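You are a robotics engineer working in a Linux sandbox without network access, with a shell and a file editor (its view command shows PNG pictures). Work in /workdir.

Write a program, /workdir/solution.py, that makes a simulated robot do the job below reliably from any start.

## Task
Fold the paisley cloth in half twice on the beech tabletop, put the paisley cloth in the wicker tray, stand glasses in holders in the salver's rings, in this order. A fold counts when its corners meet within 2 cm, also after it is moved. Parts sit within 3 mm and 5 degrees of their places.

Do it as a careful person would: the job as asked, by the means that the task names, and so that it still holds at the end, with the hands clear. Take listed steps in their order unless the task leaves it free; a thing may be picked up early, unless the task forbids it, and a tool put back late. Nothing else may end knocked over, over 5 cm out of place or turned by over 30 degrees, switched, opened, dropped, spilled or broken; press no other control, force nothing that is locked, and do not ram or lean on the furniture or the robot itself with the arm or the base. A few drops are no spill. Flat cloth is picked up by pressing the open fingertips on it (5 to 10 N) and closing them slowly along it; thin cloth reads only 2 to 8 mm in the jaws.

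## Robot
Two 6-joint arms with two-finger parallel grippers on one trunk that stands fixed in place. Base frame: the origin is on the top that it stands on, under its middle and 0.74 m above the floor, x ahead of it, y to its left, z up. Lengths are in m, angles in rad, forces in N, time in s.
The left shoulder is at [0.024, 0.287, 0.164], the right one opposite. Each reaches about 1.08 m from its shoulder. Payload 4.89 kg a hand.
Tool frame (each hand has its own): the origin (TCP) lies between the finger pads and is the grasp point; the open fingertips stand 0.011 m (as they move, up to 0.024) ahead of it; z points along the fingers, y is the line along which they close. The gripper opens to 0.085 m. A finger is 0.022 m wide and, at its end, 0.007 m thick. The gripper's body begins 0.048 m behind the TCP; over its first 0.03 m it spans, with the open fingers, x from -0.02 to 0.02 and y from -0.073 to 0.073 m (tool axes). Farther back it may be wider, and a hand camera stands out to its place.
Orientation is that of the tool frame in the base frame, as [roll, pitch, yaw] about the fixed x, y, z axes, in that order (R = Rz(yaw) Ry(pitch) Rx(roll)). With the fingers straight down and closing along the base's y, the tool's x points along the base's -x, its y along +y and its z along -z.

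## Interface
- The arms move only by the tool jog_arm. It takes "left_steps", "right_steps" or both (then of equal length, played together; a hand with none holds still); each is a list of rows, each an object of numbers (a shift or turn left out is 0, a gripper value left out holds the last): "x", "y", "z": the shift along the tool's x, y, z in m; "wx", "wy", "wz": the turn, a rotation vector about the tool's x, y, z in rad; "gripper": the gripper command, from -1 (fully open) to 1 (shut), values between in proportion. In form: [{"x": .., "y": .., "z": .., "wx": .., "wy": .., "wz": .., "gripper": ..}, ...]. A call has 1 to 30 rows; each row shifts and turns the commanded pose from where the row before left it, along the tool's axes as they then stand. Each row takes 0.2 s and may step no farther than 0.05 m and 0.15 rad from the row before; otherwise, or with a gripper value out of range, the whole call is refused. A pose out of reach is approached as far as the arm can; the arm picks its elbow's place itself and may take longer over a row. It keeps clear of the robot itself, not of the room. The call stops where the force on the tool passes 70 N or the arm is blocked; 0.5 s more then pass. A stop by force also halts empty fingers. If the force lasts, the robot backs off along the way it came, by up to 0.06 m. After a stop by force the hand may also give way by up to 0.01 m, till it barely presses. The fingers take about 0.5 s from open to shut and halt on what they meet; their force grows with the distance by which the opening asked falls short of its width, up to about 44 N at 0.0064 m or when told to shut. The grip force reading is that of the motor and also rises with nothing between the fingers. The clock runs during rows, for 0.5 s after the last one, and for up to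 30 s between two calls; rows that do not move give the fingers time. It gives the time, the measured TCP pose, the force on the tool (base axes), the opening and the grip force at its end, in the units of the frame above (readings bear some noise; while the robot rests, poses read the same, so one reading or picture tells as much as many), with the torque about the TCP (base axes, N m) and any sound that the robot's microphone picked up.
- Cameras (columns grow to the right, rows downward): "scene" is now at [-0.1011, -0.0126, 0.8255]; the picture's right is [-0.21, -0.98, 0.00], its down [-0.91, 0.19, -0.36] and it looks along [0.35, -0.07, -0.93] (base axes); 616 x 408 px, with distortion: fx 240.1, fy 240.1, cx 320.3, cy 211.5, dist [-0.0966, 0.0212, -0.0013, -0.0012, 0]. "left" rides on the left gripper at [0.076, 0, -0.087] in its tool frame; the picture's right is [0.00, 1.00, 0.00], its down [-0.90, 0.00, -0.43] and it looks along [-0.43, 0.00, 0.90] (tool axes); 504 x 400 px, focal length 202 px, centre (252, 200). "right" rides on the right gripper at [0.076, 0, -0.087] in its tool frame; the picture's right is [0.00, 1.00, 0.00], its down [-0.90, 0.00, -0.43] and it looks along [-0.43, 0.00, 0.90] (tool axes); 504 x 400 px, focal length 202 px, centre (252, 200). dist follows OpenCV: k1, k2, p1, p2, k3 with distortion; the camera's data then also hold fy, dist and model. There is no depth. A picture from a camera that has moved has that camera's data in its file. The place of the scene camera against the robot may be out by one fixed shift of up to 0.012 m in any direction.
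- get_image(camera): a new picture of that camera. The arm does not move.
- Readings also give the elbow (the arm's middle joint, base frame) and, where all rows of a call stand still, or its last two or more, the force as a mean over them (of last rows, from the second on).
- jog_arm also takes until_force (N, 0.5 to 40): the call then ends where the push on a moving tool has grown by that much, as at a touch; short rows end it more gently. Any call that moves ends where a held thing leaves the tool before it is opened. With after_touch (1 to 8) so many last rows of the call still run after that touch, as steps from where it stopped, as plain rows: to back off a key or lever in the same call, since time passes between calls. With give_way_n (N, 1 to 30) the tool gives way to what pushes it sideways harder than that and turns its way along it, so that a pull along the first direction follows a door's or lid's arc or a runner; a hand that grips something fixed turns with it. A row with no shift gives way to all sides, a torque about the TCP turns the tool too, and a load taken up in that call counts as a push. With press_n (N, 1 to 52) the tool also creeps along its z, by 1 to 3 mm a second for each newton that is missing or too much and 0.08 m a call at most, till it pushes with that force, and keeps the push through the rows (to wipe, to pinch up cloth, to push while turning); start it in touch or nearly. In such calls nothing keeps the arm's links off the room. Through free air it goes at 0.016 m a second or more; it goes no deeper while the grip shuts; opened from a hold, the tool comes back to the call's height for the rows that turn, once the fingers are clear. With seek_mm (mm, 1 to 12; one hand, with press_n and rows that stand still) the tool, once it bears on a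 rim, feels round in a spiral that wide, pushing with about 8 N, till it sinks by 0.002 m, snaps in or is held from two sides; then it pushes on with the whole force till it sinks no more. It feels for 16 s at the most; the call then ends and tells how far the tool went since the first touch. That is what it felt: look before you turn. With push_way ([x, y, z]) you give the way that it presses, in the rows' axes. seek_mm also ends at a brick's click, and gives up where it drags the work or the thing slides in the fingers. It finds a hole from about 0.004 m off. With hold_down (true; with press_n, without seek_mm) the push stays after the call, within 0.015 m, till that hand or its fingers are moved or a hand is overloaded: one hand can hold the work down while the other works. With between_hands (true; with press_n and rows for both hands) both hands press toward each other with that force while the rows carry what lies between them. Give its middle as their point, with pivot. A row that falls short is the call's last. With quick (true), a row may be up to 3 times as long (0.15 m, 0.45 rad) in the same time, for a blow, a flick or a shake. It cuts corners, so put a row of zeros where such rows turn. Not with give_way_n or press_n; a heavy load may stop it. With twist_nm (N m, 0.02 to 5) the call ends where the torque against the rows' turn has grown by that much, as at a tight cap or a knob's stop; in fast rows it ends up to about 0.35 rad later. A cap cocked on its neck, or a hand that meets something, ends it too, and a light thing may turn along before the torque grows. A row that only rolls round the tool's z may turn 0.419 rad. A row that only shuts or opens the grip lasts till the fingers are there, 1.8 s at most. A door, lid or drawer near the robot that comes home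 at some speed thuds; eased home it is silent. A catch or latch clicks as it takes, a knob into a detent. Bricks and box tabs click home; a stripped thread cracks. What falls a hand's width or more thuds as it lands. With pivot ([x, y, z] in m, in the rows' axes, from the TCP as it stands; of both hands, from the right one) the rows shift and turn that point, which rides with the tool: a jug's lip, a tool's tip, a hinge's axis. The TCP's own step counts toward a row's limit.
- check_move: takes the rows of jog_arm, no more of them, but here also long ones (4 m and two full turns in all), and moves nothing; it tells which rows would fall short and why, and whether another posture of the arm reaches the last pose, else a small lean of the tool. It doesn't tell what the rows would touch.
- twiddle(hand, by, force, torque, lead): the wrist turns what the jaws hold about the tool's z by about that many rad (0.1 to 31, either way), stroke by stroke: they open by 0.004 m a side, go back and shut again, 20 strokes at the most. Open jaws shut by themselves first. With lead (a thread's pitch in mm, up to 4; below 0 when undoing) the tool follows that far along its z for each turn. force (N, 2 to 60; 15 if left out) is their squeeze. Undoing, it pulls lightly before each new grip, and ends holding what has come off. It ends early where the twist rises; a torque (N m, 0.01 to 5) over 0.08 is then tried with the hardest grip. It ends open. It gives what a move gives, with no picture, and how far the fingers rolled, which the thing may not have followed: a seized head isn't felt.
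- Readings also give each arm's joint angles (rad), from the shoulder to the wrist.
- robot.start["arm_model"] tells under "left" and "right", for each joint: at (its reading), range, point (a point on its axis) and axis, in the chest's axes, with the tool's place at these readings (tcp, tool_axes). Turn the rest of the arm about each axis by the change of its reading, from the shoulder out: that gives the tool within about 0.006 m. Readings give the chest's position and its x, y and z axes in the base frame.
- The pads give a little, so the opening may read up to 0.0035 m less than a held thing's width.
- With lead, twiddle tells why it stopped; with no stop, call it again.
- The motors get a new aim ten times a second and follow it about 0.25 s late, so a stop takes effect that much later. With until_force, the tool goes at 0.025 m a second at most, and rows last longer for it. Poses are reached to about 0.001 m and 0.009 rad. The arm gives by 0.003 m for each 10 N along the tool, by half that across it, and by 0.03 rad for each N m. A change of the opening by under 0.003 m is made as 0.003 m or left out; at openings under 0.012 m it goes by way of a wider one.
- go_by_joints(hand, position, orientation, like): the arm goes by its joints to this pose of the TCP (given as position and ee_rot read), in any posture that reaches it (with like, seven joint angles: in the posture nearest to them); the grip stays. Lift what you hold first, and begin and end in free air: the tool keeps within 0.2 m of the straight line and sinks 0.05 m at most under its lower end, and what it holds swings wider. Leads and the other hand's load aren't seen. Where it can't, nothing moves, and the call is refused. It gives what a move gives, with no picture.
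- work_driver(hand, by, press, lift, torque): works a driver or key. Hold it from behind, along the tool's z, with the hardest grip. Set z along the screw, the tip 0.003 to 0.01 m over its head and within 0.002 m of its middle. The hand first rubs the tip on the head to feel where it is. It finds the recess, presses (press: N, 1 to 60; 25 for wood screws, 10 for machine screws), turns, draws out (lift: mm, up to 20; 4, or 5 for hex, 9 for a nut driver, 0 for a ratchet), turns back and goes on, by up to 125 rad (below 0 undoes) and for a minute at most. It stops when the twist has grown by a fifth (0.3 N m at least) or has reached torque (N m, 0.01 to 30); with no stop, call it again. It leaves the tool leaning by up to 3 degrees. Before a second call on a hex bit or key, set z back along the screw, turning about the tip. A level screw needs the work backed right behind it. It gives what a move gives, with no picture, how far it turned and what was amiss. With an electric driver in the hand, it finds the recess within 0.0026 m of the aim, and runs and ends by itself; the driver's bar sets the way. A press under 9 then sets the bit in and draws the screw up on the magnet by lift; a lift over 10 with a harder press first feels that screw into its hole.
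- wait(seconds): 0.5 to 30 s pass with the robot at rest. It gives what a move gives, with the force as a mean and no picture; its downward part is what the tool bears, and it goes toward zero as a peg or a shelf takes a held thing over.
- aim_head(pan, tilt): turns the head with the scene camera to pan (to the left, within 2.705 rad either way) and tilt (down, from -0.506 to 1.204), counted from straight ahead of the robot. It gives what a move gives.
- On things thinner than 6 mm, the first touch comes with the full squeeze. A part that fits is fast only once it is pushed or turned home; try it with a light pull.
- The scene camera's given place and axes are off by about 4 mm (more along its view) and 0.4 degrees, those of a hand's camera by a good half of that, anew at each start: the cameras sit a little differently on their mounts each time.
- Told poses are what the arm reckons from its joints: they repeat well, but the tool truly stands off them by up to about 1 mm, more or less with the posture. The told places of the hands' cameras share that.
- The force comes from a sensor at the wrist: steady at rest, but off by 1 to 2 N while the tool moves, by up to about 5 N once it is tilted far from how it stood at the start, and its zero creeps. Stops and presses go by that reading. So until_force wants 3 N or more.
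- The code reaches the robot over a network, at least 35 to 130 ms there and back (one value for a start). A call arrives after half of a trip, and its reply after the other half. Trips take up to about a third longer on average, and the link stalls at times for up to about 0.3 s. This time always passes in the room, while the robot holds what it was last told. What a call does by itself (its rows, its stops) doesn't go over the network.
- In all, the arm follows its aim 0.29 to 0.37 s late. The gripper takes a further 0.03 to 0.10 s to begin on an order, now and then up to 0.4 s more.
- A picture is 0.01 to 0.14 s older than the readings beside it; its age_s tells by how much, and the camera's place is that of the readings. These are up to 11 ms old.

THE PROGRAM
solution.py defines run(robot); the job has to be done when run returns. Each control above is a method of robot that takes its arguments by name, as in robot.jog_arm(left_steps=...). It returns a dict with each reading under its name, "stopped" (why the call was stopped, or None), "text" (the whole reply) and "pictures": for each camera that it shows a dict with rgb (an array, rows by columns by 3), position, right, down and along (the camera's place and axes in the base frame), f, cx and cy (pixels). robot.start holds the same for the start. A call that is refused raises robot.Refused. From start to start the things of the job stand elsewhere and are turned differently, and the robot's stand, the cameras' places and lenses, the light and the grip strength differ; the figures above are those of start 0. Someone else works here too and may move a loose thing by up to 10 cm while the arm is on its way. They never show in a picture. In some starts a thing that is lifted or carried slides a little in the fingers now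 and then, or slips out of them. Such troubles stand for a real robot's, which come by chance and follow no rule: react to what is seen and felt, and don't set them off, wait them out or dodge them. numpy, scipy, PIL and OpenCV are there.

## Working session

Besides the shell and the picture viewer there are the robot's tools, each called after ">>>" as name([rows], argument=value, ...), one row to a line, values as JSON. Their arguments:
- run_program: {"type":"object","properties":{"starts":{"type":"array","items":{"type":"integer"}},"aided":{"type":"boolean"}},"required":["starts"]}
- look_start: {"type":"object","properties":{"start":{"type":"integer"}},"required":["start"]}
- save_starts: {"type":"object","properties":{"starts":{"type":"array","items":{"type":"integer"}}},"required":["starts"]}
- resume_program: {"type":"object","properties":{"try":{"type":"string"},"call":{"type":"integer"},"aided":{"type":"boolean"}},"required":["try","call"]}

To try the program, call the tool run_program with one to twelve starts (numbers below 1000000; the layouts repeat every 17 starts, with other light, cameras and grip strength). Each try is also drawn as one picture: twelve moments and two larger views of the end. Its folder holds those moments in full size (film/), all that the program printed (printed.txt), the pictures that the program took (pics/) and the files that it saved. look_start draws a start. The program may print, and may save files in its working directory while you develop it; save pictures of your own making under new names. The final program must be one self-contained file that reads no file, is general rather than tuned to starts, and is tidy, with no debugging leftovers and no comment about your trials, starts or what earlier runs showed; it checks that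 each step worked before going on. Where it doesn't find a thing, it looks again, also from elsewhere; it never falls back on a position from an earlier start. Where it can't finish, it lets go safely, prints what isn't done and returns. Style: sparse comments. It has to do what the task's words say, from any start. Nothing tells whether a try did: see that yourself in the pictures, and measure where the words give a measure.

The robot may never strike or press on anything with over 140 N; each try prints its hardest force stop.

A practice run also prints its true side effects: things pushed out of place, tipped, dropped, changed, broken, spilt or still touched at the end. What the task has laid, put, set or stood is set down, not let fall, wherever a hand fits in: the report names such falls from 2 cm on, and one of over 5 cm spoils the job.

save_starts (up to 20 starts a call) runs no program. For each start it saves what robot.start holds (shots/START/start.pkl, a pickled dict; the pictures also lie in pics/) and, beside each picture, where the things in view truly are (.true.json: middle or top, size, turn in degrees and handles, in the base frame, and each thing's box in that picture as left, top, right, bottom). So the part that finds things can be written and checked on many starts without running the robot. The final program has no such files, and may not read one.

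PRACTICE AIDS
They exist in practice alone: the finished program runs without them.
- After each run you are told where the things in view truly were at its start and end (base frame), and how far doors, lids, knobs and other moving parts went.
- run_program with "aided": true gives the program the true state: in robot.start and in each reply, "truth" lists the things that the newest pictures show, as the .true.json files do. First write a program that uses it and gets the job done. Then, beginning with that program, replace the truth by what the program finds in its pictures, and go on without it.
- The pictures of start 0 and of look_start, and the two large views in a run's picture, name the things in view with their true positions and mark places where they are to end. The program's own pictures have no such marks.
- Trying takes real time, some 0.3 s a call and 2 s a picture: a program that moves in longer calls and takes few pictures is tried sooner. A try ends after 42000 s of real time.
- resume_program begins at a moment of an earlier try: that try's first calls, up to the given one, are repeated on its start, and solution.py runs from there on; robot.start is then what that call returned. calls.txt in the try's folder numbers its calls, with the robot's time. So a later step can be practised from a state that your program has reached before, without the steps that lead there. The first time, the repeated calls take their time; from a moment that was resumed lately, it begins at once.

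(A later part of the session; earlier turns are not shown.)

```bash
cd /workdir; cat dev/p4_glass.py
```

```text
# ---------------------------------------------------------------- the glasses

@dataclass
class Seat:
    """Where a cup's foot is to rest, and how high the wall round that place is."""
    kind: str
    foot: np.ndarray
    wall: float = 0.0
    row: np.ndarray = None


@dataclass
class Bench:
    """What the last survey showed."""
    salver: np.ndarray
    cups: list
    views: list

    @property
    def rings(self):
        return self.salver[:3] + RING_PITCH * np.outer([-1, 0, 1], toward(self.salver[3]))

    def at(self, point, reach=0.02):
        return next((cup for cup in self.cups if apart(cup.middle, point) < reach and cup.tilt < 35), None)

    def without(self, cup):
        return [other for other in self.cups if other is not cup]

    def askew(self, cup):
        """Whether a cup is at a ring without sitting in it."""
        return any(self.at(ring) is cup and apart(cup.top, ring) > 0.0045 + 0.002 * (cup.kind == 'glass') for ring in self.rings)

    def around(self, cup):
        """What is in the way when a cup is moved; a glass in a ring hides its holder."""
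        hidden = [ring for ring in self.rings if self.at(ring) is cup and cup.kind == 'glass']
        return self.without(cup) + [Cup('holder', ring + (RING_FLOOR + HEIGHT['holder']) * Z, Z, 0, []) for ring in hidden]

    def loose(self, kind):
        return [cup for cup in self.cups if cup.kind == kind and not any(self.at(ring) is cup for ring in self.rings)]

    def lacks(self, kind, least=CUP_SEEN):
        """Whether fewer cups of a kind were seen than there are rings; a glass in a ring hides its holder."""
        seen = [cup for cup in self.cups if cup.kind == kind and cup.score > least]
        hidden = [cup for cup in map(self.at, self.rings) if cup and cup.kind != kind and kind == 'holder']
        return len(seen + hidden) < RINGS


def two_views(rig, spot, height):
    bearing = heading(spot - rig.base['left'])
    return [rig.look_down('left', spot, height + more, bearing + roll, 0.045) for roll, more in ((3.7, 0), (2.2, 0.03))]


def study(rig, cup):
    """What a doubtful or lying cup turns out to be from near by."""
    try:
        views = two_views(rig, cup.middle, 0.21)
    except Trouble:
        return [cup]
    return [found for lying in (False, True) for found in find_cups(views, cup.kind, cup.middle, 0.05, lying, 3)]


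def survey(rig, salver, middle):
    """Finds the salver and all cups, looking further afield while some are missing."""
    views = two_views(rig, middle, 0.3)
    pose = THE_SALVER.near(views, salver)
    bench = Bench(locate(rig, 'left', THE_SALVER, salver) if pose is None else pose, [], views)
    for spot in [middle, bench.salver[:3], *(middle + 0.22 * toward(np.radians([45, 105, 165, 225])))]:
        try:
            views = views if spot is middle else two_views(rig, spot, 0.3)
        except Trouble:
            continue
        for kind, lying in (('glass', False), ('holder', False), ('glass', True), ('holder', True)):
            if bench.lacks(kind, CUP_SURE if kind == 'glass' else CUP_SEEN):
                bench.cups = distinct(bench.cups + find_cups(views, kind, spot, 0.21, lying))
        for cup in [cup for cup in bench.cups if cup.views is views and (cup.score < CUP_SURE or cup.tilt > 45 or bench.askew(cup))]:
            bench.cups = distinct(bench.without(cup) + study(rig, cup))
        if not any(map(bench.lacks, HEIGHT)):
            break
    for cup in bench.cups:
        cup.handle = find_handle(cup) if cup.kind == 'holder' else None
    return bench


def free_seats(bench, cup, cloth=None):
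    """Bare level places for a cup, the best first."""
    plan = ground(cup.middle, 0.22, 0.003, 0.004)
    rough, colours = [], []
    for view in bench.views:
        colours.append(cv2.GaussianBlur(np.log(view.at(view.rgb, plan) + 25), None, 1.0))
        slope = cv2.morphologyEx(colours[-1], cv2.MORPH_GRADIENT, np.ones((3, 3))).max(2) + 1 - view.at(view.clear, plan)
        rough.append(cv2.dilate(slope, cv2.getStructuringElement(cv2.MORPH_ELLIPSE, (17, 17))))
    cost = np.min(rough, 0) + 0.5 * apart(plan, cup.middle) + 0.3 * (colours[0].mean(2) < np.median(colours[0]) - 0.5)
    keep_off = [(other.middle, 0.07) for other in bench.without(cup)]
    for point, distance in keep_off + [(ring, 0.085) for ring in bench.rings] + [(np.zeros(3), 0.12)]:
        cost[apart(plan, point) < distance] = 9
    inward = unit(flat(-bench.salver[:3]))
    cost[(plan - bench.salver[:3]) @ inward < 0.03] = 9
    if cloth is not None:
        u, v = level_axes(cloth, cloth[:3], 2)
        cost[(abs((plan - cloth[:3]) @ np.c_[u, v]) < np.array(CLOTH) / 2 + 0.075).all(-1)] = 9
    return [Seat('table', flat(spot)) for spot in peaks(plan.reshape(-1, 3), -cost.ravel(), 3, 0.05)]


def hand_balls(opening):
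    """Balls (x, y, z, radius) that cover the gripper, in the tool's frame."""
    pad = opening / 2 + 0.0035
    half = [(x, pad, z, 0.004) for x in (-0.008, 0, 0.008) for z in (fingertip(opening) - 0.003, 0.003, -0.012)]
    half += [(0, pad + 0.009, -0.024, 0.01), (0, (pad + 0.07) / 2, -0.042, 0.012)]
    half += [(x, y, -0.06, 0.012) for x in (-0.008, 0.008) for y in (0.01, 0.035, 0.061)]
    back = [(0, 0, -0.12, 0.045), (0, 0, -0.17, 0.045), (0.045, 0, -0.09, 0.018), (*CAMERA, 0.018)]
    return np.r_[half, np.multiply(half, [1, -1, 1, 1]), back]


def cup_balls(cup):
    rim = circle(RIM - 0.004, 12) @ swing(Z, cup.axis).T
    points = [cup.top - depth * cup.axis + rim for depth in np.linspace(0.004, HEIGHT[cup.kind] - 0.004, 5)]
    points = np.concatenate(points + ([] if cup.handle is None else [handle_line(cup, cup.handle)]))
    return np.c_[points, np.full(len(points), 0.004)]


def clearance(balls, poses, cups, floor, handles=()):
    """The least gap between balls that ride on the tool and the cups or the floor, for each pose."""
    points = np.array([pose.tcp + balls[:, :3] @ pose.axes.T for pose in poses])
    gaps = [points[..., 2] - floor]
    for cup in cups:
        along = (points - cup.middle) @ cup.axis
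        wide = np.linalg.norm(points - cup.middle - along[..., None] * cup.axis, axis=-1) - RIM
        high = abs(along) - HEIGHT[cup.kind] / 2
        gaps.append(np.hypot(np.maximum(wide, 0), np.maximum(high, 0)) + np.minimum(np.maximum(wide, high), 0))
    for cup in [*cups, *handles]:
        if cup.handle is not None:
            gaps.append(np.linalg.norm(points[:, :, None] - handle_line(cup, cup.handle), axis=-1).min(-1) - 0.003)
    return (np.min(gaps, 0) - balls[:, 3]).min(1)


def carried(cup, before, after):
    """The cup after the hand that holds it has gone from one pose to another."""
    spin = after.axes @ before.axes.T
    return replace(cup, top=after.tcp + spin @ (cup.top - before.tcp), axis=spin @ cup.axis,
                   handle=None if cup.handle is None else spin @ cup.handle)


def seated(cup, hand, seat):
    """The hand's pose that stands the cup it holds on the seat."""
    spin = swing(cup.axis, Z)
    return Pose(seat.foot + spin @ (hand.tcp - cup.foot), spin @ hand.axes)


def plan_grasp(rig, cup, seat, others):
    """The hand's poses for taking a cup and for seating it: clear of its neighbours and within reach."""
    lying = cup.tilt > 45
    leans, yaws = np.radians([42, 52] if lying else [0, 12, 22, 32]), np.radians(np.arange(0, 360, 5))
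    frame, depth = swing(Z, cup.axis) @ turn(Z, heading(cup.axis)), 0.025 if lying else 0.0125
    choices = grid(leans, yaws)

    def hands(top, axes):
        return [Pose(top - axes @ (depth * Z + 0.008 * down(yaw, lean)[:, 2]), axes @ down(yaw, lean)) for lean, yaw in choices]

    def crowding(poses, floor, handles):
        gaps = [clearance(hand_balls(GRASP_OPEN), [pose.moved(k * Z) for pose in poses], others, floor, handles) for k in (0, 0.015, 0.03)]
        gap = np.min(gaps, 0)
        return np.where(gap > -0.001, 150 * np.maximum(0.008 - gap, 0), np.inf).reshape(len(leans), -1)
    picks, puts = hands(cup.top, frame), hands(seat.foot + HEIGHT[cup.kind] * Z, np.eye(3))
    floor = cup_balls(cup)[:, 2].min() - (0.012 if lying else 0.004)
    pick_cost = crowding(picks, floor, [cup]) + 3 * np.reshape([abs(pose.axes[2, 1]) for pose in picks], (len(leans), -1))
    off_base = seat.foot - rig.base['right']
    cramped = np.interp(np.linalg.norm(off_base), [0.12, 0.19], [1, 0])
    put_cost = crowding(puts, 0.011, []) + (0.5 + 3 * cramped) * abs(leans - np.radians(15 + 8 * cramped))[:, None]
    put_cost = put_cost + 4 * cramped * abs(wrap(yaws - heading(off_base) + 0.15))
    turned = wrap(yaws - yaws[:, None])
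    pair_cost = 0.15 * abs(wrap(turned - heading(cup.axis)))
    if cup.handle is not None and seat.row is not None:
        askew = abs(toward(heading(cup.handle @ frame) + turned) @ seat.row)
        pair_cost = pair_cost + np.where(askew < 0.8, askew, np.inf)

    def way(pose):
        return rig.route('left', pose.moved(0.06 * Z, GRASP_OPEN)) + [pose]
    cleared = set()
    for _ in range(120):
        cost = pick_cost[:, :, None] + put_cost[:, None, :] + pair_cost
        lean, i, j = np.unravel_index(np.argmin(cost), cost.shape)
        if np.isinf(cost[lean, i, j]):
            break
        pick, put = picks[lean * len(yaws) + i], puts[lean * len(yaws) + j]
        carry = carry_way(rig, cup, pick, put, seat, others) + [put]
        if min(apart(cup_balls(carried(cup, pick, pose))[:, :3], rig.base['right']).min() for pose in carry) < BASE_RADIUS + 0.008:
            pair_cost[abs(wrap(turned - turned[i, j])) < 0.05] += 0.5
            continue
        for pose, costs, k in ((put, put_cost, j), (pick, pick_cost, i)):
            if id(pose) not in cleared and not rig.reaches({'left': way(pose)}):
                costs[lean] += 0.4 * (abs(wrap(yaws - yaws[k])) < 0.3)
                costs[lean, k] = np.inf
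                break
            cleared.add(id(pose))
        else:
            if rig.reaches({'left': way(pick) + carry}):
                return pick, put
            pick_cost[lean, i] += 0.2
            put_cost[lean, j] += 0.2
    return None


def carry_way(rig, cup, pick, put, seat, others):
    """The lowest way from the pick to just above the seat on which nothing is brushed."""
    balls = cup_balls(cup)
    balls = np.r_[hand_balls(2 * RIM), np.c_[(balls[:, :3] - pick.tcp) @ pick.axes, balls[:, 3]]]
    hover = put.moved((seat.wall + 0.014) * Z)
    for height in hover.tcp[2] + np.arange(0, 0.1, 0.01):
        dense = rig.route('left', hover, height, pick, 24)[:-1]
        if dense[0].tcp[2] > pick.tcp[2] + 0.012 and clearance(balls, dense, others, 0.011).min() > 0.008:
            break
    return dense[::2] + [hover]


def look_again(view, cup):
    """Sharpens a cup's place from a near view, and sees that it is still there."""
    near = fit_cup([view], cup.kind, cup.top, cup.axis)
    if near.score < CUP_SEEN - 0.1 or apart(near.top, cup.top) > 0.007:
        raise Trouble(f'the {cup.kind} is no longer where it was')
    return replace(cup, top=fit_cup([view, view, *cup.views], cup.kind, cup.top, cup.axis).top)


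def salver_stands(view, bench):
    pose = THE_SALVER.near([view], bench.salver)
    return pose is not None and apart(pose[:3], bench.salver[:3]) < 0.007


def check_seat(rig, bench, seat, yaw):
    if seat.kind == 'table':
        return seat
    view = rig.look_down('left', seat.foot, 0.23, yaw, 0.02)
    if seat.kind == 'holder':
        return replace(seat, foot=flat(look_again(view, bench.at(seat.foot)).top) + seat.foot[2] * Z)
    if not salver_stands(view, bench):
        raise Trouble('the salver is no longer where it was')
    rings = replace(bench, salver=THE_SALVER.fit([view, view, *bench.views], bench.salver, 0.001)[0]).rings
    return replace(seat, foot=rings[np.argmin(apart(rings, seat.foot))] + RING_FLOOR * Z)


def take(rig, cup, pick):
    """Comes down on a cup, looking at it on the way, and grips it; gives the cup as last seen."""
    rig.travel({'left': pick.moved(0.09 * Z, GRASP_OPEN)})
    for height in (0.09, 0.045):
        rig.move('left', pick.moved(height * Z))
        near = look_again(rig.look('left'), cup)
        pick, cup = pick.moved(near.top - cup.top), near
    if rig.move('left', pick.moved(0.04 * Z), pick, step=0.01, until_force=6) and rig.pose('left').tcp[2] > pick.tcp[2] + 0.005:
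        raise Trouble('the fingers met something on their way down')
    rig.grip(['left'], [0.052, 0, 0])
    if not 0.036 < rig.opening('left') < 0.051:
        raise Trouble('the fingers did not close on a cup')
    return cup


def lower_into(rig, cup, seat):
    """Lowers the held cup until it rests, and tries a little to each side where it lands on the wall."""
    hand = rig.pose('left')
    seen = fit_held(rig.look('left', masked=False), cup, hand.axes)
    slid = np.linalg.norm(seen.foot - cup.foot) > 0.006
    first, second = (seated(guess, hand, seat) for guess in ((seen, cup) if slid else (cup, seen)))
    ahead = unit(flat(first.axes[:, 0]))
    tries = [first, second] + [first.moved(0.004 * step) for step in (ahead, -ahead, np.cross(Z, ahead), np.cross(ahead, Z))]

    def sink(put):
        rig.move('left', put.moved((seat.wall + 0.012) * Z), step=0.02)
        if not rig.move('left', put.moved(-0.009 * Z), step=0.004, until_force=4):
            raise Trouble(f'the {cup.kind} met nothing where its seat was')
        return rig.pose('left').tcp[2] - put.tcp[2]
    short = []
    for put in tries:
        short.append(sink(put))
        if not seat.wall or short[-1] < 0.6 * seat.wall:
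            return
        rig.move('left', rig.pose('left').moved(0.01 * Z))
    if min(short) > 0.015:
        raise Trouble(f'the {cup.kind} would not go into its seat')
    sink(tries[np.argmin(short)])


def transfer(rig, bench, cup, seats):
    others = bench.around(cup)
    for seat in seats:
        plan = plan_grasp(rig, cup, seat, others)
        if plan:
            break
    else:
        raise Trouble(f'no way was found to move the {cup.kind}')
    pick, put = plan
    aim = check_seat(rig, bench, seat, heading(put.axes[:, 0]))
    cup = take(rig, cup, pick)
    pick = rig.pose('left')
    way = carry_way(rig, cup, pick, put.moved(aim.foot - seat.foot), aim, others)
    try:
        rig.move('left', *way, step=0.03)
        lower_into(rig, carried(cup, pick, rig.pose('left')), aim)
    except Trouble:
        if rig.opening('left') > 0.03:
            reached = np.argmin([apart(pose.tcp, rig.pose('left').tcp) for pose in way])
            rig.move('left', *way[:max(reached, 1)][::-1], pick.moved(0.012 * Z), step=0.03)
        raise
    pose = rig.pose('left')
    rig.move('left', pose.moved(0, 0.054), pose.moved(0, 0.062), pose, pose.moved(0.07 * Z), step=0.02)


def next_move(rig, bench, failures):
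    """The cup to move next and the seats to try for it; None when every ring has its glass."""
    rings = sorted(bench.rings, key=lambda ring: apart(ring, rig.base['right']))
    row, moves = toward(bench.salver[3]), {'holder': [], 'glass': []}
    for ring in rings:
        cup = bench.at(ring)
        into_ring = Seat('ring', ring + RING_FLOOR * Z, RING_WALL, row)
        if cup and bench.askew(cup):
            moves['holder'].append((cup, [into_ring] if cup.kind == 'holder' else free_seats(bench, cup)))
        elif not cup or cup.kind == 'holder':
            kind = 'glass' if cup else 'holder'
            seat = Seat('holder', flat(cup.top) + (RING_FLOOR + HOLDER_FLOOR) * Z, HEIGHT['holder'] - HOLDER_FLOOR) if cup else into_ring
            for loose in sorted(bench.loose(kind), key=lambda c: 0.05 * (c.tilt > 10) - apart(c.middle, rig.base['right'])):
                moves[kind].append((loose, [seat] if loose.tilt < 45 else free_seats(bench, loose)))
            if not bench.loose(kind):
                moves[kind].append(None)
    moves = moves['holder'] + moves['glass']
    if moves and not any(moves):
        raise Trouble('a glass or a holder was not found')
    moves = [move for move in moves if move]
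    return moves[failures // 2 % len(moves)] if moves else None


def work_middle(bench):
    points = np.array([cup.middle for cup in bench.cups] + list(bench.rings))
    (x, y), _ = cv2.minEnclosingCircle(np.float32(points[:, :2]))
    return np.array([x, y, 0])


def persist(rig, bench, choose, rounds):
    """Surveys and makes the chosen move in turn, until there is none."""
    failures = 0
    for _ in range(rounds):
        try:
            move = choose(bench, failures)
            if not move:
                return bench
            transfer(rig, bench, *move)
            failures = 0
        except Trouble as trouble:
            print(f'Trying again: {trouble}.')
            failures += 1
            rig.let_go('left')
        bench = survey(rig, bench.salver, work_middle(bench))
    raise Trouble('the cups could not all be put in place')


def clear_cloth(rig, bench, cloth):
    """Stands any cup that lies on or against the cloth out of its way."""
    u, v = level_axes(cloth, cloth[:3], 2)

    def choose(bench, _):
        for cup in bench.cups:
            if (abs((cup_balls(cup)[:, :3] - cloth[:3]) @ np.c_[u, v]) < np.array(CLOTH) / 2 + 0.01).all(1).any():
                return cup, free_seats(bench, cup, cloth)
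        return None
    return persist(rig, bench, choose, 8)
```

```bash
cd /workdir/dev; cat a7.py; python3 a7.py 020 3 5 7 9 15 14 13; cat lg.py; ls ../runs
```

```text
from lg import *
# corner offsets through the cloth job: all relative to c2 (bottom layer), in the packet's own axes
for d in sys.argv[2:]:
    L=log(f'runs/{sys.argv[1]}_start{d}'); st={}; print('==',d); last=None
    for l in L:
        st.update(l)
        if 'n' in l and l['k']=='jog_arm':
            w=where(l); t=things(l,'paisley cloth')
            if t and any(k in w for k in ('first_fold','second_fold','stow')) and 'pinch_near' not in w:
                c=np.array(t[0]['own_corners'])
                if last is not None and abs(c-last).max()<.0025: continue
                last=c
                D=lambda a,b: '%2d'%round(1000*np.linalg.norm(c[a]-c[b]))
                s='c0-c1 '+fm(c[0]-c[1])+' c3-c2 '+fm(c[3]-c[2])
                if np.linalg.norm(c[1]-c[2])<.1: s+=' c1-c2 '+fm(c[1]-c[2])+' | 01 %s 32 %s 12 %s 03 %s 13 %s 02 %s'%(D(0,1),D(3,2),D(1,2),D(0,3),D(1,3),D(0,2))
                print('  ',l['n'],'<'.join(x[:7] for x in w.split('<')[:3]).ljust(23),s,'c2',fm(c[2]),'w',round(1000*st['right_grip_width'],1))
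        if l['k']=='trouble': print('  T',l['name'],l['text'][:60])
== 3
   71 carry<first_f           c0-c1 -117,7,92 c3-c2 -117,2,95 c2 518,1,1 w 2.3
   74 carry<first_f           c0-c1 -25,4,11 c3-c2 -41,1,12 c2 522,1,1 w 2.3
   77 carry<first_f           c0-c1 -26,6,12 c3-c2 -40,4,12 c2 528,0,1 w 2.3
   78 unroll<unroll<first_f   c0-c1 -23,6,6 c3-c2 -40,3,7 c2 527,1,1 w 2.3
   79 bear<unroll<unroll      c0-c1 -21,6,3 c3-c2 -40,3,6 c2 527,1,1 w 2.3
   81 unroll<unroll<first_f   c0-c1 13,1,10 c3-c2 -5,-1,13 c2 528,-1,1 w 48.7
   92 bear<press<drag         c0-c1 14,1,7 c3-c2 -4,-1,14 c2 528,-1,1 w 71.6
   93 drag<second_            c0-c1 15,2,8 c3-c2 -5,-2,14 c2 426,-71,1 w 71.2
   94 lift_of<drag<second_    c0-c1 13,2,11 c3-c2 -4,-1,14 c2 426,-71,1 w 70.3
   103 clamp<clamp_o<second_   c0-c1 16,4,9 c3-c2 -4,-1,14 c2 426,-71,1 w 2.7
   104 carry<second_           c0-c1 13,18,-5 c3-c2 -4,-1,14 c2 426,-71,1 w 2.3
   106 carry<second_           c0-c1 14,8,-12 c3-c2 0,-1,5 c1-c2 -13,-17,34 | 01 20 32  5 12 40 03 18 13 35 02 24 c2 426,-69,1 w 2.7
   107 second_                 c0-c1 15,2,-2 c3-c2 0,0,2 c1-c2 -13,-4,5 | 01 15 32  2 12 14 03  3 13 14 02  4 c2 426,-69,1 w 15.5
   114 drag<stow               c0-c1 -13,-5,-3 c3-c2 0,1,2 c1-c2 11,8,5 | 01 15 32  2 12 14 03  3 13 13 02  4 c2 271,-460,1 w 47.3
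   123 drag<clamp_o<stow       c0-c1 -13,-5,-5 c3-c2 0,-1,7 c1-c2 12,5,15 | 01 15 32  7 12 20 03  4 13 16 02 10 c2 271,-466,-8 w 60.5
   130 clamp<clamp_o<stow      c0-c1 -14,-4,-3 c3-c2 -1,2,4 c1-c2 11,9,8 | 01 15 32  5 12 16 03  4 13 14 02  8 c2 272,-470,1 w 4.0
   134 stow                    c0-c1 -13,-8,-4 c3-c2 -10,11,10 c1-c2 1,22,13 | 01 16 32 18 12 25 03  3 13 15 02 20 c2 280,-400,238 w 3.6
   141 stow                    c0-c1 -14,-6,-4 c3-c2 -8,12,10 c1-c2 5,21,14 | 01 16 32 17 12 25 03  3 13 16 02 20 c2 627,-177,236 w 3.6
   143 stow                    c0-c1 -15,-4,-1 c3-c2 -1,3,2 c1-c2 11,13,2 | 01 15 32  4 12 17 03  7 13 16 02 10 c2 591,-322,27 w 3.6
   144 stow                    c0-c1 -14,-4,-2 c3-c2 -2,1,2 c1-c2 12,13,5 | 01 15 32  3 12 19 03  9 13 19 02 10 c2 588,-327,6 w 21.6
== 5
   85 carry<first_f           c0-c1 -117,-11,92 c3-c2 -115,-22,94 c2 428,28,1 w 2.7
   88 carry<first_f           c0-c1 -28,0,11 c3-c2 -39,-8,12 c2 432,28,1 w 2.7
   91 carry<first_f           c0-c1 -28,1,11 c3-c2 -40,-8,12 c2 436,28,1 w 2.7
   92 unroll<unroll<first_f   c0-c1 -25,1,6 c3-c2 -38,-8,8 c2 435,28,1 w 2.7
   93 bear<unroll<unroll      c0-c1 -25,1,3 c3-c2 -37,-8,5 c2 435,28,1 w 2.7
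   95 unroll<unroll<first_f   c0-c1 11,2,7 c3-c2 -4,-5,13 c2 437,27,1 w 48.3
   107 drag<second_            c0-c1 13,1,5 c3-c2 -4,-5,14 c2 402,-69,1 w 70.7
   116 clamp<clamp_o<second_   c0-c1 13,2,8 c3-c2 -3,-6,13 c2 402,-69,1 w 2.7
   117 carry<second_           c0-c1 13,9,-2 c3-c2 -3,-6,13 c2 402,-69,1 w 2.7
   119 carry<second_           c0-c1 13,4,-5 c3-c2 0,-4,7 c1-c2 -8,-17,33 | 01 14 32  8 12 38 03 23 13 30 02 31 c2 402,-69,1 w 2.7
   120 second_                 c0-c1 13,1,-3 c3-c2 1,-4,2 c1-c2 -8,-4,7 | 01 14 32  4 12 12 03  5 13 10 02  7 c2 402,-69,1 w 15.7
   127 drag<stow               c0-c1 -12,-2,-3 c3-c2 -1,4,2 c1-c2 7,6,6 | 01 13 32  4 12 11 03  4 13  9 02  7 c2 248,-457,1 w 50.5
   136 drag<clamp_o<stow       c0-c1 -12,-2,-3 c3-c2 -1,4,4 c1-c2 7,6,8 | 01 13 32  5 12 12 03  4 13  9 02  8 c2 248,-465,-1 w 60.8
   143 clamp<clamp_o<stow      c0-c1 -13,-2,-4 c3-c2 -1,4,4 c1-c2 8,6,9 | 01 14 32  5 12 13 03  5 13 10 02  9 c2 249,-467,1 w 4.3
   147 stow                    c0-c1 -11,-12,-9 c3-c2 -18,15,11 c1-c2 -11,25,21 | 01 18 32 26 12 35 03  5 13 16 02 28 c2 267,-402,232 w 4.1
   153 stow                    c0-c1 -11,-10,-7 c3-c2 -17,17,11 c1-c2 -10,25,20 | 01 17 32 26 12 34 03  5 13 14 02 29 c2 552,-190,235 w 4.1
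   155 stow                    c0-c1 -13,-6,-6 c3-c2 -3,4,0 c1-c2 6,13,7 | 01 16 32  5 12 16 03  5 13 15 02 10 c2 534,-367,26 w 4.1
   156 stow                    c0-c1 -11,-5,-2 c3-c2 -2,2,2 c1-c2 6,10,5 | 01 12 32  4 12 12 03  4 13 11 02  8 c2 532,-372,6 w 21.9
== 7
   81 carry<first_f           c0-c1 -117,-7,94 c3-c2 -118,-13,95 c2 415,30,1 w 2.2
   84 carry<first_f           c0-c1 -29,2,11 c3-c2 -42,-6,14 c2 419,31,1 w 2.2
   87 carry<first_f           c0-c1 -28,3,12 c3-c2 -41,-6,13 c2 419,31,1 w 2.2
   88 unroll<unroll<first_f   c0-c1 -25,3,7 c3-c2 -41,-6,13 c2 419,31,1 w 2.2
   89 bear<unroll<unroll      c0-c1 -24,3,4 c3-c2 -40,-5,12 c2 418,30,1 w 2.2
   91 bear<unroll<unroll      c0-c1 -24,1,2 c3-c2 -37,-6,8 c2 416,31,1 w 2.2
   93 bear<unroll<unroll      c0-c1 -24,1,2 c3-c2 -36,-9,5 c2 418,30,1 w 2.2
   94 unroll<unroll<first_f   c0-c1 9,1,11 c3-c2 -4,-5,14 c2 423,27,1 w 48.1
   95 lift_of<unroll<unroll   c0-c1 11,1,8 c3-c2 -4,-5,13 c2 424,26,1 w 48.1
   106 drag<second_            c0-c1 13,1,5 c3-c2 -4,-5,14 c2 371,-73,1 w 70.3
   107 lift_of<drag<second_    c0-c1 13,1,7 c3-c2 -3,-6,13 c2 371,-73,1 w 69.9
   115 clamp<clamp_o<second_   c0-c1 13,4,8 c3-c2 -3,-6,13 c2 371,-73,1 w 2.2
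   116 carry<second_           c0-c1 11,19,-4 c3-c2 -3,-6,13 c2 371,-73,1 w 2.2
   118 carry<second_           c0-c1 12,8,-11 c3-c2 0,-4,5 c1-c2 -9,-15,34 | 01 18 32  7 12 38 03 18 13 32 02 24 c2 372,-69,1 w 2.2
   119 second_                 c0-c1 13,1,-2 c3-c2 1,-5,2 c1-c2 -8,-2,5 | 01 13 32  5 12  9 03  6 13  9 02  6 c2 372,-69,1 w 15.5
   126 drag<stow               c0-c1 -12,-2,-2 c3-c2 -1,4,2 c1-c2 6,3,5 | 01 12 32  5 12  8 03  6 13  8 02  7 c2 213,-457,1 w 50.0
   135 drag<clamp_o<stow       c0-c1 -11,-3,-3 c3-c2 -1,4,2 c1-c2 6,3,6 | 01 12 32  4 12  9 03  6 13  8 02  6 c2 212,-462,0 w 59.9
   142 clamp<clamp_o<stow      c0-c1 -13,-1,-7 c3-c2 -1,4,1 c1-c2 6,3,9 | 01 15 32  5 12 11 03  6 13 11 02  7 c2 214,-465,1 w 4.4
   146 stow                    c0-c1 -7,-14,-14 c3-c2 -16,13,5 c1-c2 -12,22,20 | 01 21 32 21 12 32 03  6 13 18 02 21 c2 231,-400,231 w 4.1
   152 stow                    c0-c1 -11,-12,-13 c3-c2 -13,16,4 c1-c2 -6,23,19 | 01 21 32 20 12 31 03  6 13 18 02 21 c2 545,-138,235 w 4.1
   154 stow                    c0-c1 -15,-6,-5 c3-c2 -1,3,-2 c1-c2 7,10,5 | 01 17 32  4 12 13 03  7 13 13 02  9 c2 499,-309,27 w 4.1
   155 stow                    c0-c1 -13,-3,-3 c3-c2 -2,4,1 c1-c2 6,8,5 | 01 13 32  4 12 11 03  5 13 10 02  8 c2 496,-316,6 w 21.8
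== 9
   125 carry<first_f           c0-c1 -117,7,93 c3-c2 -117,-1,93 c2 434,7,1 w 2.2
   128 carry<first_f           c0-c1 -25,6,12 c3-c2 -38,-1,12 c2 436,7,1 w 2.2
   131 carry<first_f           c0-c1 -25,6,11 c3-c2 -39,-1,12 c2 438,6,1 w 2.2
   132 unroll<unroll<first_f   c0-c1 -21,6,6 c3-c2 -36,-1,7 c2 436,6,1 w 2.2
   133 bear<unroll<unroll      c0-c1 -21,6,3 c3-c2 -35,-1,5 c2 436,6,1 w 2.2
   135 unroll<unroll<first_f   c0-c1 13,2,12 c3-c2 0,-3,12 c2 436,5,1 w 48.5
   136 lift_of<unroll<unroll   c0-c1 15,1,7 c3-c2 0,-3,11 c2 436,5,1 w 48.5
   147 drag<second_            c0-c1 16,2,6 c3-c2 -1,-4,13 c2 344,-69,1 w 70.7
   148 lift_of<drag<second_    c0-c1 16,3,9 c3-c2 1,-4,12 c2 344,-69,1 w 70.3
   156 clamp<clamp_o<second_   c0-c1 18,2,3 c3-c2 0,-3,11 c2 344,-70,1 w 3.0
   157 carry<second_           c0-c1 14,13,-3 c3-c2 0,-3,12 c2 344,-70,1 w 3.0
   159 carry<second_           c0-c1 16,7,-8 c3-c2 2,-2,6 c1-c2 -13,-15,35 | 01 19 32  7 12 40 03 22 13 35 02 28 c2 344,-66,1 w 3.0
   160 second_                 c0-c1 18,1,-3 c3-c2 3,-3,1 c1-c2 -13,-1,5 | 01 19 32  4 12 14 03  4 13 17 02  5 c2 344,-66,1 w 15.5
   167 drag<stow               c0-c1 -16,-2,-3 c3-c2 -4,3,1 c1-c2 11,2,5 | 01 17 32  5 12 12 03  3 13 15 02  6 c2 196,-460,1 w 50.3
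   176 drag<clamp_o<stow       c0-c1 -18,-2,-6 c3-c2 -4,0,6 c1-c2 11,-1,13 | 01 19 32  7 12 17 03  4 13 17 02 10 c2 197,-466,-8 w 60.7
   183 clamp<clamp_o<stow      c0-c1 -18,-4,-6 c3-c2 -4,3,3 c1-c2 10,3,11 | 01 19 32  6 12 15 03  5 13 16 02  9 c2 199,-469,2 w 4.4
   187 stow                    c0-c1 -18,-5,-4 c3-c2 -6,4,4 c1-c2 9,8,11 | 01 19 32  8 12 16 03  4 13 17 02 11 c2 200,-388,245 w 4.4
   193 stow                    c0-c1 -18,-4,-4 c3-c2 -5,5,4 c1-c2 10,7,11 | 01 18 32  8 12 16 03  4 13 17 02 11 c2 511,-160,249 w 4.4
   195 stow                    c0-c1 -18,-6,-3 c3-c2 -3,3,-1 c1-c2 11,8,5 | 01 19 32  4 12 15 03  5 13 16 02  7 c2 492,-345,33 w 4.4
   196 stow                    c0-c1 -16,-7,-4 c3-c2 -3,1,1 c1-c2 11,8,6 | 01 18 32  3 12 15 03  2 13 17 02  5 c2 491,-359,6 w 22.6
== 15
   71 carry<first_f           c0-c1 -117,5,94 c3-c2 -118,-2,96 c2 494,-27,1 w 2.3
   74 carry<first_f           c0-c1 -33,6,14 c3-c2 -36,-1,12 c2 494,-26,1 w 2.3
   78 unroll<unroll<first_f   c0-c1 -33,8,12 c3-c2 -34,0,7 c2 493,-26,1 w 2.3
   79 bear<unroll<unroll      c0-c1 -22,13,3 c3-c2 -35,8,6 c2 494,-35,1 w 2.3
   82 unroll<unroll<first_f   c0-c1 12,12,15 c3-c2 1,7,12 c2 496,-36,1 w 48.3
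   95 drag<second_            c0-c1 11,13,17 c3-c2 0,7,12 c2 415,-73,1 w 70.8
   104 clamp<clamp_o<second_   c0-c1 14,16,9 c3-c2 0,7,11 c2 415,-73,1 w 2.3
   105 carry<second_           c0-c1 10,17,-15 c3-c2 0,7,11 c2 415,-73,1 w 2.3
   107 carry<second_           c0-c1 16,-2,-16 c3-c2 2,8,5 c1-c2 -13,7,32 | 01 23 32  9 12 35 03 11 13 31 02 17 c2 415,-73,1 w 2.3
   108 second_                 c0-c1 16,-7,-2 c3-c2 2,8,1 c1-c2 -12,15,4 | 01 17 32  8 12 20 03  2 13 16 02  9 c2 415,-73,1 w 15.6
   115 drag<stow               c0-c1 -16,7,-2 c3-c2 -2,-8,1 c1-c2 12,-13,4 | 01 17 32  8 12 18 03  2 13 16 02  8 c2 257,-448,1 w 50.4
   124 drag<clamp_o<stow       c0-c1 -16,6,-2 c3-c2 -1,-7,1 c1-c2 13,-13,5 | 01 18 32  7 12 19 03  3 13 16 02  8 c2 256,-462,0 w 60.5
   131 clamp<clamp_o<stow      c0-c1 -16,7,-5 c3-c2 -2,-6,6 c1-c2 10,-11,15 | 01 18 32  9 12 21 03  6 13 16 02 12 c2 257,-462,1 w 4.4
   135 stow                    c0-c1 -13,1,-11 c3-c2 -5,-2,11 c1-c2 6,-1,21 | 01 17 32 12 12 22 03  3 13 15 02 13 c2 260,-385,239 w 3.9
   150 stow                    c0-c1 -11,1,-14 c3-c2 -6,-4,9 c1-c2 3,-3,21 | 01 18 32 11 12 21 03  4 13 15 02 11 c2 621,-192,236 w 3.9
   152 stow                    c0-c1 -13,-3,-13 c3-c2 -2,-2,8 c1-c2 8,2,17 | 01 18 32  9 12 19 03  5 13 14 02  6 c2 620,-343,26 w 4.4
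   153 stow                    c0-c1 -7,-1,-7 c3-c2 0,-11,0 c1-c2 4,-2,9 | 01 10 32 11 12 10 03  9 13 13 02  5 c2 622,-351,6 w 22.3
== 14
   99 carry<first_f           c0-c1 -117,13,93 c3-c2 -116,4,95 c2 536,-10,1 w 2.2
   102 carry<first_f           c0-c1 -25,6,11 c3-c2 -39,2,11 c2 540,-11,1 w 2.2
   105 carry<first_f           c0-c1 -27,7,11 c3-c2 -40,4,12 c2 544,-11,1 w 2.2
   106 unroll<unroll<first_f   c0-c1 -27,7,7 c3-c2 -40,1,8 c2 543,-10,1 w 2.2
   107 bear<unroll<unroll      c0-c1 -25,7,3 c3-c2 -39,2,5 c2 542,-11,1 w 2.2
   108 unroll<unroll<first_f   c0-c1 8,0,11 c3-c2 -4,-3,14 c2 544,-12,1 w 48.5
   109 lift_of<unroll<unroll   c0-c1 11,1,6 c3-c2 -4,-3,13 c2 544,-12,1 w 48.1
   120 drag<second_            c0-c1 13,1,3 c3-c2 -4,-3,14 c2 438,-74,1 w 70.3
   130 clamp<clamp_o<second_   c0-c1 13,1,3 c3-c2 -4,-3,14 c2 438,-74,1 w 3.0
   131 carry<second_           c0-c1 11,11,-4 c3-c2 -4,-3,14 c2 438,-74,1 w 3.0
   133 carry<second_           c0-c1 13,3,-8 c3-c2 -1,-2,4 c1-c2 -8,-16,35 | 01 15 32  5 12 39 03 26 13 35 02 31 c2 438,-69,1 w 3.0
   134 second_                 c0-c1 12,1,-2 c3-c2 1,-2,2 c1-c2 -6,-3,5 | 01 12 32  3 12  8 03  6 13  7 02  7 c2 438,-70,1 w 15.5
   141 drag<stow               c0-c1 -11,0,-3 c3-c2 -1,2,2 c1-c2 5,4,5 | 01 12 32  3 12  8 03  6 13  7 02  8 c2 278,-457,1 w 50.0
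   150 drag<clamp_o<stow       c0-c1 -11,-1,-4 c3-c2 1,-2,10 c1-c2 5,-1,15 | 01 11 32 10 12 16 03  6 13  7 02 12 c2 277,-467,-10 w 60.3
   157 clamp<clamp_o<stow      c0-c1 -11,-1,-5 c3-c2 -2,2,1 c1-c2 3,4,7 | 01 12 32  3 12  9 03  6 13  8 02  9 c2 281,-472,0 w 4.4
   161 stow                    c0-c1 4,-11,-16 c3-c2 -25,-9,9 c1-c2 -32,4,23 | 01 20 32 28 12 39 03  5 13 20 02 30 c2 336,-402,206 w 4.1
   184 stow                    c0-c1 6,-10,-16 c3-c2 -33,-1,6 c1-c2 -41,11,17 | 01 20 32 34 12 46 03  6 13 18 02 35 c2 678,-240,200 w 4.1
   186 stow                    c0-c1 -11,0,-5 c3-c2 -50,23,17 c1-c2 -48,25,23 | 01 12 32 58 12 59 03  9 13  7 02 67 c2 666,-392,6 w 4.1
   187 stow                    c0-c1 -10,-1,-4 c3-c2 -52,21,7 c1-c2 -50,25,10 | 01 11 32 57 12 57 03  8 13  5 02 65 c2 667,-391,6 w 21.8
== 13
   70 carry<first_f           c0-c1 -115,-13,92 c3-c2 -117,-21,95 c2 489,26,1 w 2.5
   73 carry<first_f           c0-c1 -28,-1,11 c3-c2 -35,-9,12 c2 489,27,1 w 2.5
   76 carry<first_f           c0-c1 -32,-1,12 c3-c2 -34,-8,12 c2 489,27,1 w 2.5
   77 unroll<unroll<first_f   c0-c1 -32,-1,6 c3-c2 -32,-9,8 c2 487,28,1 w 2.5
   78 bear<unroll<unroll      c0-c1 -32,-1,3 c3-c2 -31,-8,6 c2 486,27,1 w 2.5
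   80 unroll<unroll<first_f   c0-c1 5,-1,5 c3-c2 4,-4,13 c2 488,25,1 w 48.5
   93 drag<second_            c0-c1 6,-1,3 c3-c2 4,-4,12 c2 463,-71,1 w 70.5
   102 clamp<clamp_o<second_   c0-c1 8,-1,4 c3-c2 5,-5,11 c2 463,-71,1 w 2.7
   103 carry<second_           c0-c1 8,11,-2 c3-c2 5,-5,11 c2 463,-71,1 w 2.5
   105 carry<second_           c0-c1 7,6,-7 c3-c2 6,-4,5 c1-c2 3,-20,36 | 01 11 32  9 12 41 03 26 13 35 02 34 c2 463,-70,1 w 2.5
   106 second_                 c0-c1 6,4,-5 c3-c2 7,-4,0 c1-c2 3,-6,7 | 01  9 32  8 12  9 03  4 13  8 02 10 c2 463,-70,1 w 15.5
  T second_fold the right hand cannot get a view of the place
import os;os.chdir("/workdir")
import pickle,glob,numpy as np,sys
np.set_printoptions(suppress=True,precision=3,linewidth=200)
U=np.array([1,1,0])/2**.5;V=np.array([-1,1,0])/2**.5;Z=np.array([0,0,1.])
def uv(p): p=np.asarray(p,float)[...,:3]; return np.round(1000*np.stack([p@U,p@V,p@Z],-1)).astype(int)
def fm(p): p=uv(p); return ','.join(map(str,p)) if p.ndim==1 else ' | '.join(','.join(map(str,q)) for q in p)
def things(l,name):
    t=l.get('truth') or []
    if isinstance(t,dict): t=t['things']
    return [x for x in t if x['name']==name]
def log(d):
    L=pickle.load(open(d+'/log.pkl','rb')); fs=iter(sorted((f for f in glob.glob(d+'/pics/*.png') if '/000_' not in f),key=lambda f:int(f.split('/')[-1].split('_')[0])))
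    for l in L:
        if l['k']=='get_image': l['file']=next(fs,None)
    return L
def where(l): return '<'.join(s.split(':')[0] for s in l['stack'] if s.split(':')[0] not in('g','play','follow','move','look','call','do_job','fold_and_stow','_fs','<listcomp>','<dictcomp>'))
def views(L,pred,shift=True):
    from tl import View,load,Rotation
    st={}; out=[]
    for l in L:
        st.update(l)
        if l['k']=='get_image' and pred(l):
            h=l['kw']['camera']
            out.append(View(load(l['file'])) if h=='scene' else View(load(l['file']),l['shift'][h]*shift,(np.array(st[h+'_position']),Rotation.from_euler('xyz',st[h+'_ee_rot']).as_matrix(),st[h+'_grip_width'])))
    return out
002_start1
003_start0
004_start5
005_start13
005_start14
005_start5
005_start6
006_start13
006_start14
007_start13
007_start14
008_start13
008_start14
008_start15
008_start3
008_start5
008_start7
009_start1
009_start13
009_start2
009_start3
009_start4
009_start5
009_start6
009_start7
010_start13
010_start3
010_start4
010_start5
010_start6
010_start7
011_start4
011_start5
012_start0
012_start1
012_start10
012_start11
012_start12
012_start13
012_start2
012_start4
012_start8
013_start1
013_start4
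014_start0
014_start12
014_start13
014_start2
014_start3
014_start4
014_start5
014_start8
015_start1
015_start13
015_start14
015_start15
015_start16
015_start2
015_start3
015_start4
015_start5
015_start6
015_start7
015_start9
016_start1
016_start13
016_start14
016_start15
016_start16
016_start2
016_start3
016_start4
016_start5
016_start6
016_start7
016_start9
017_start14
018_start14
019_start1
019_start13
019_start14
019_start15
019_start16
019_start2
019_start3
019_start4
019_start5
019_start6
019_start7
019_start9
020_start1
020_start13
020_start14
020_start15
020_start16
020_start2
020_start3
020_start4
020_start5
020_start6
020_start7
020_start9
```

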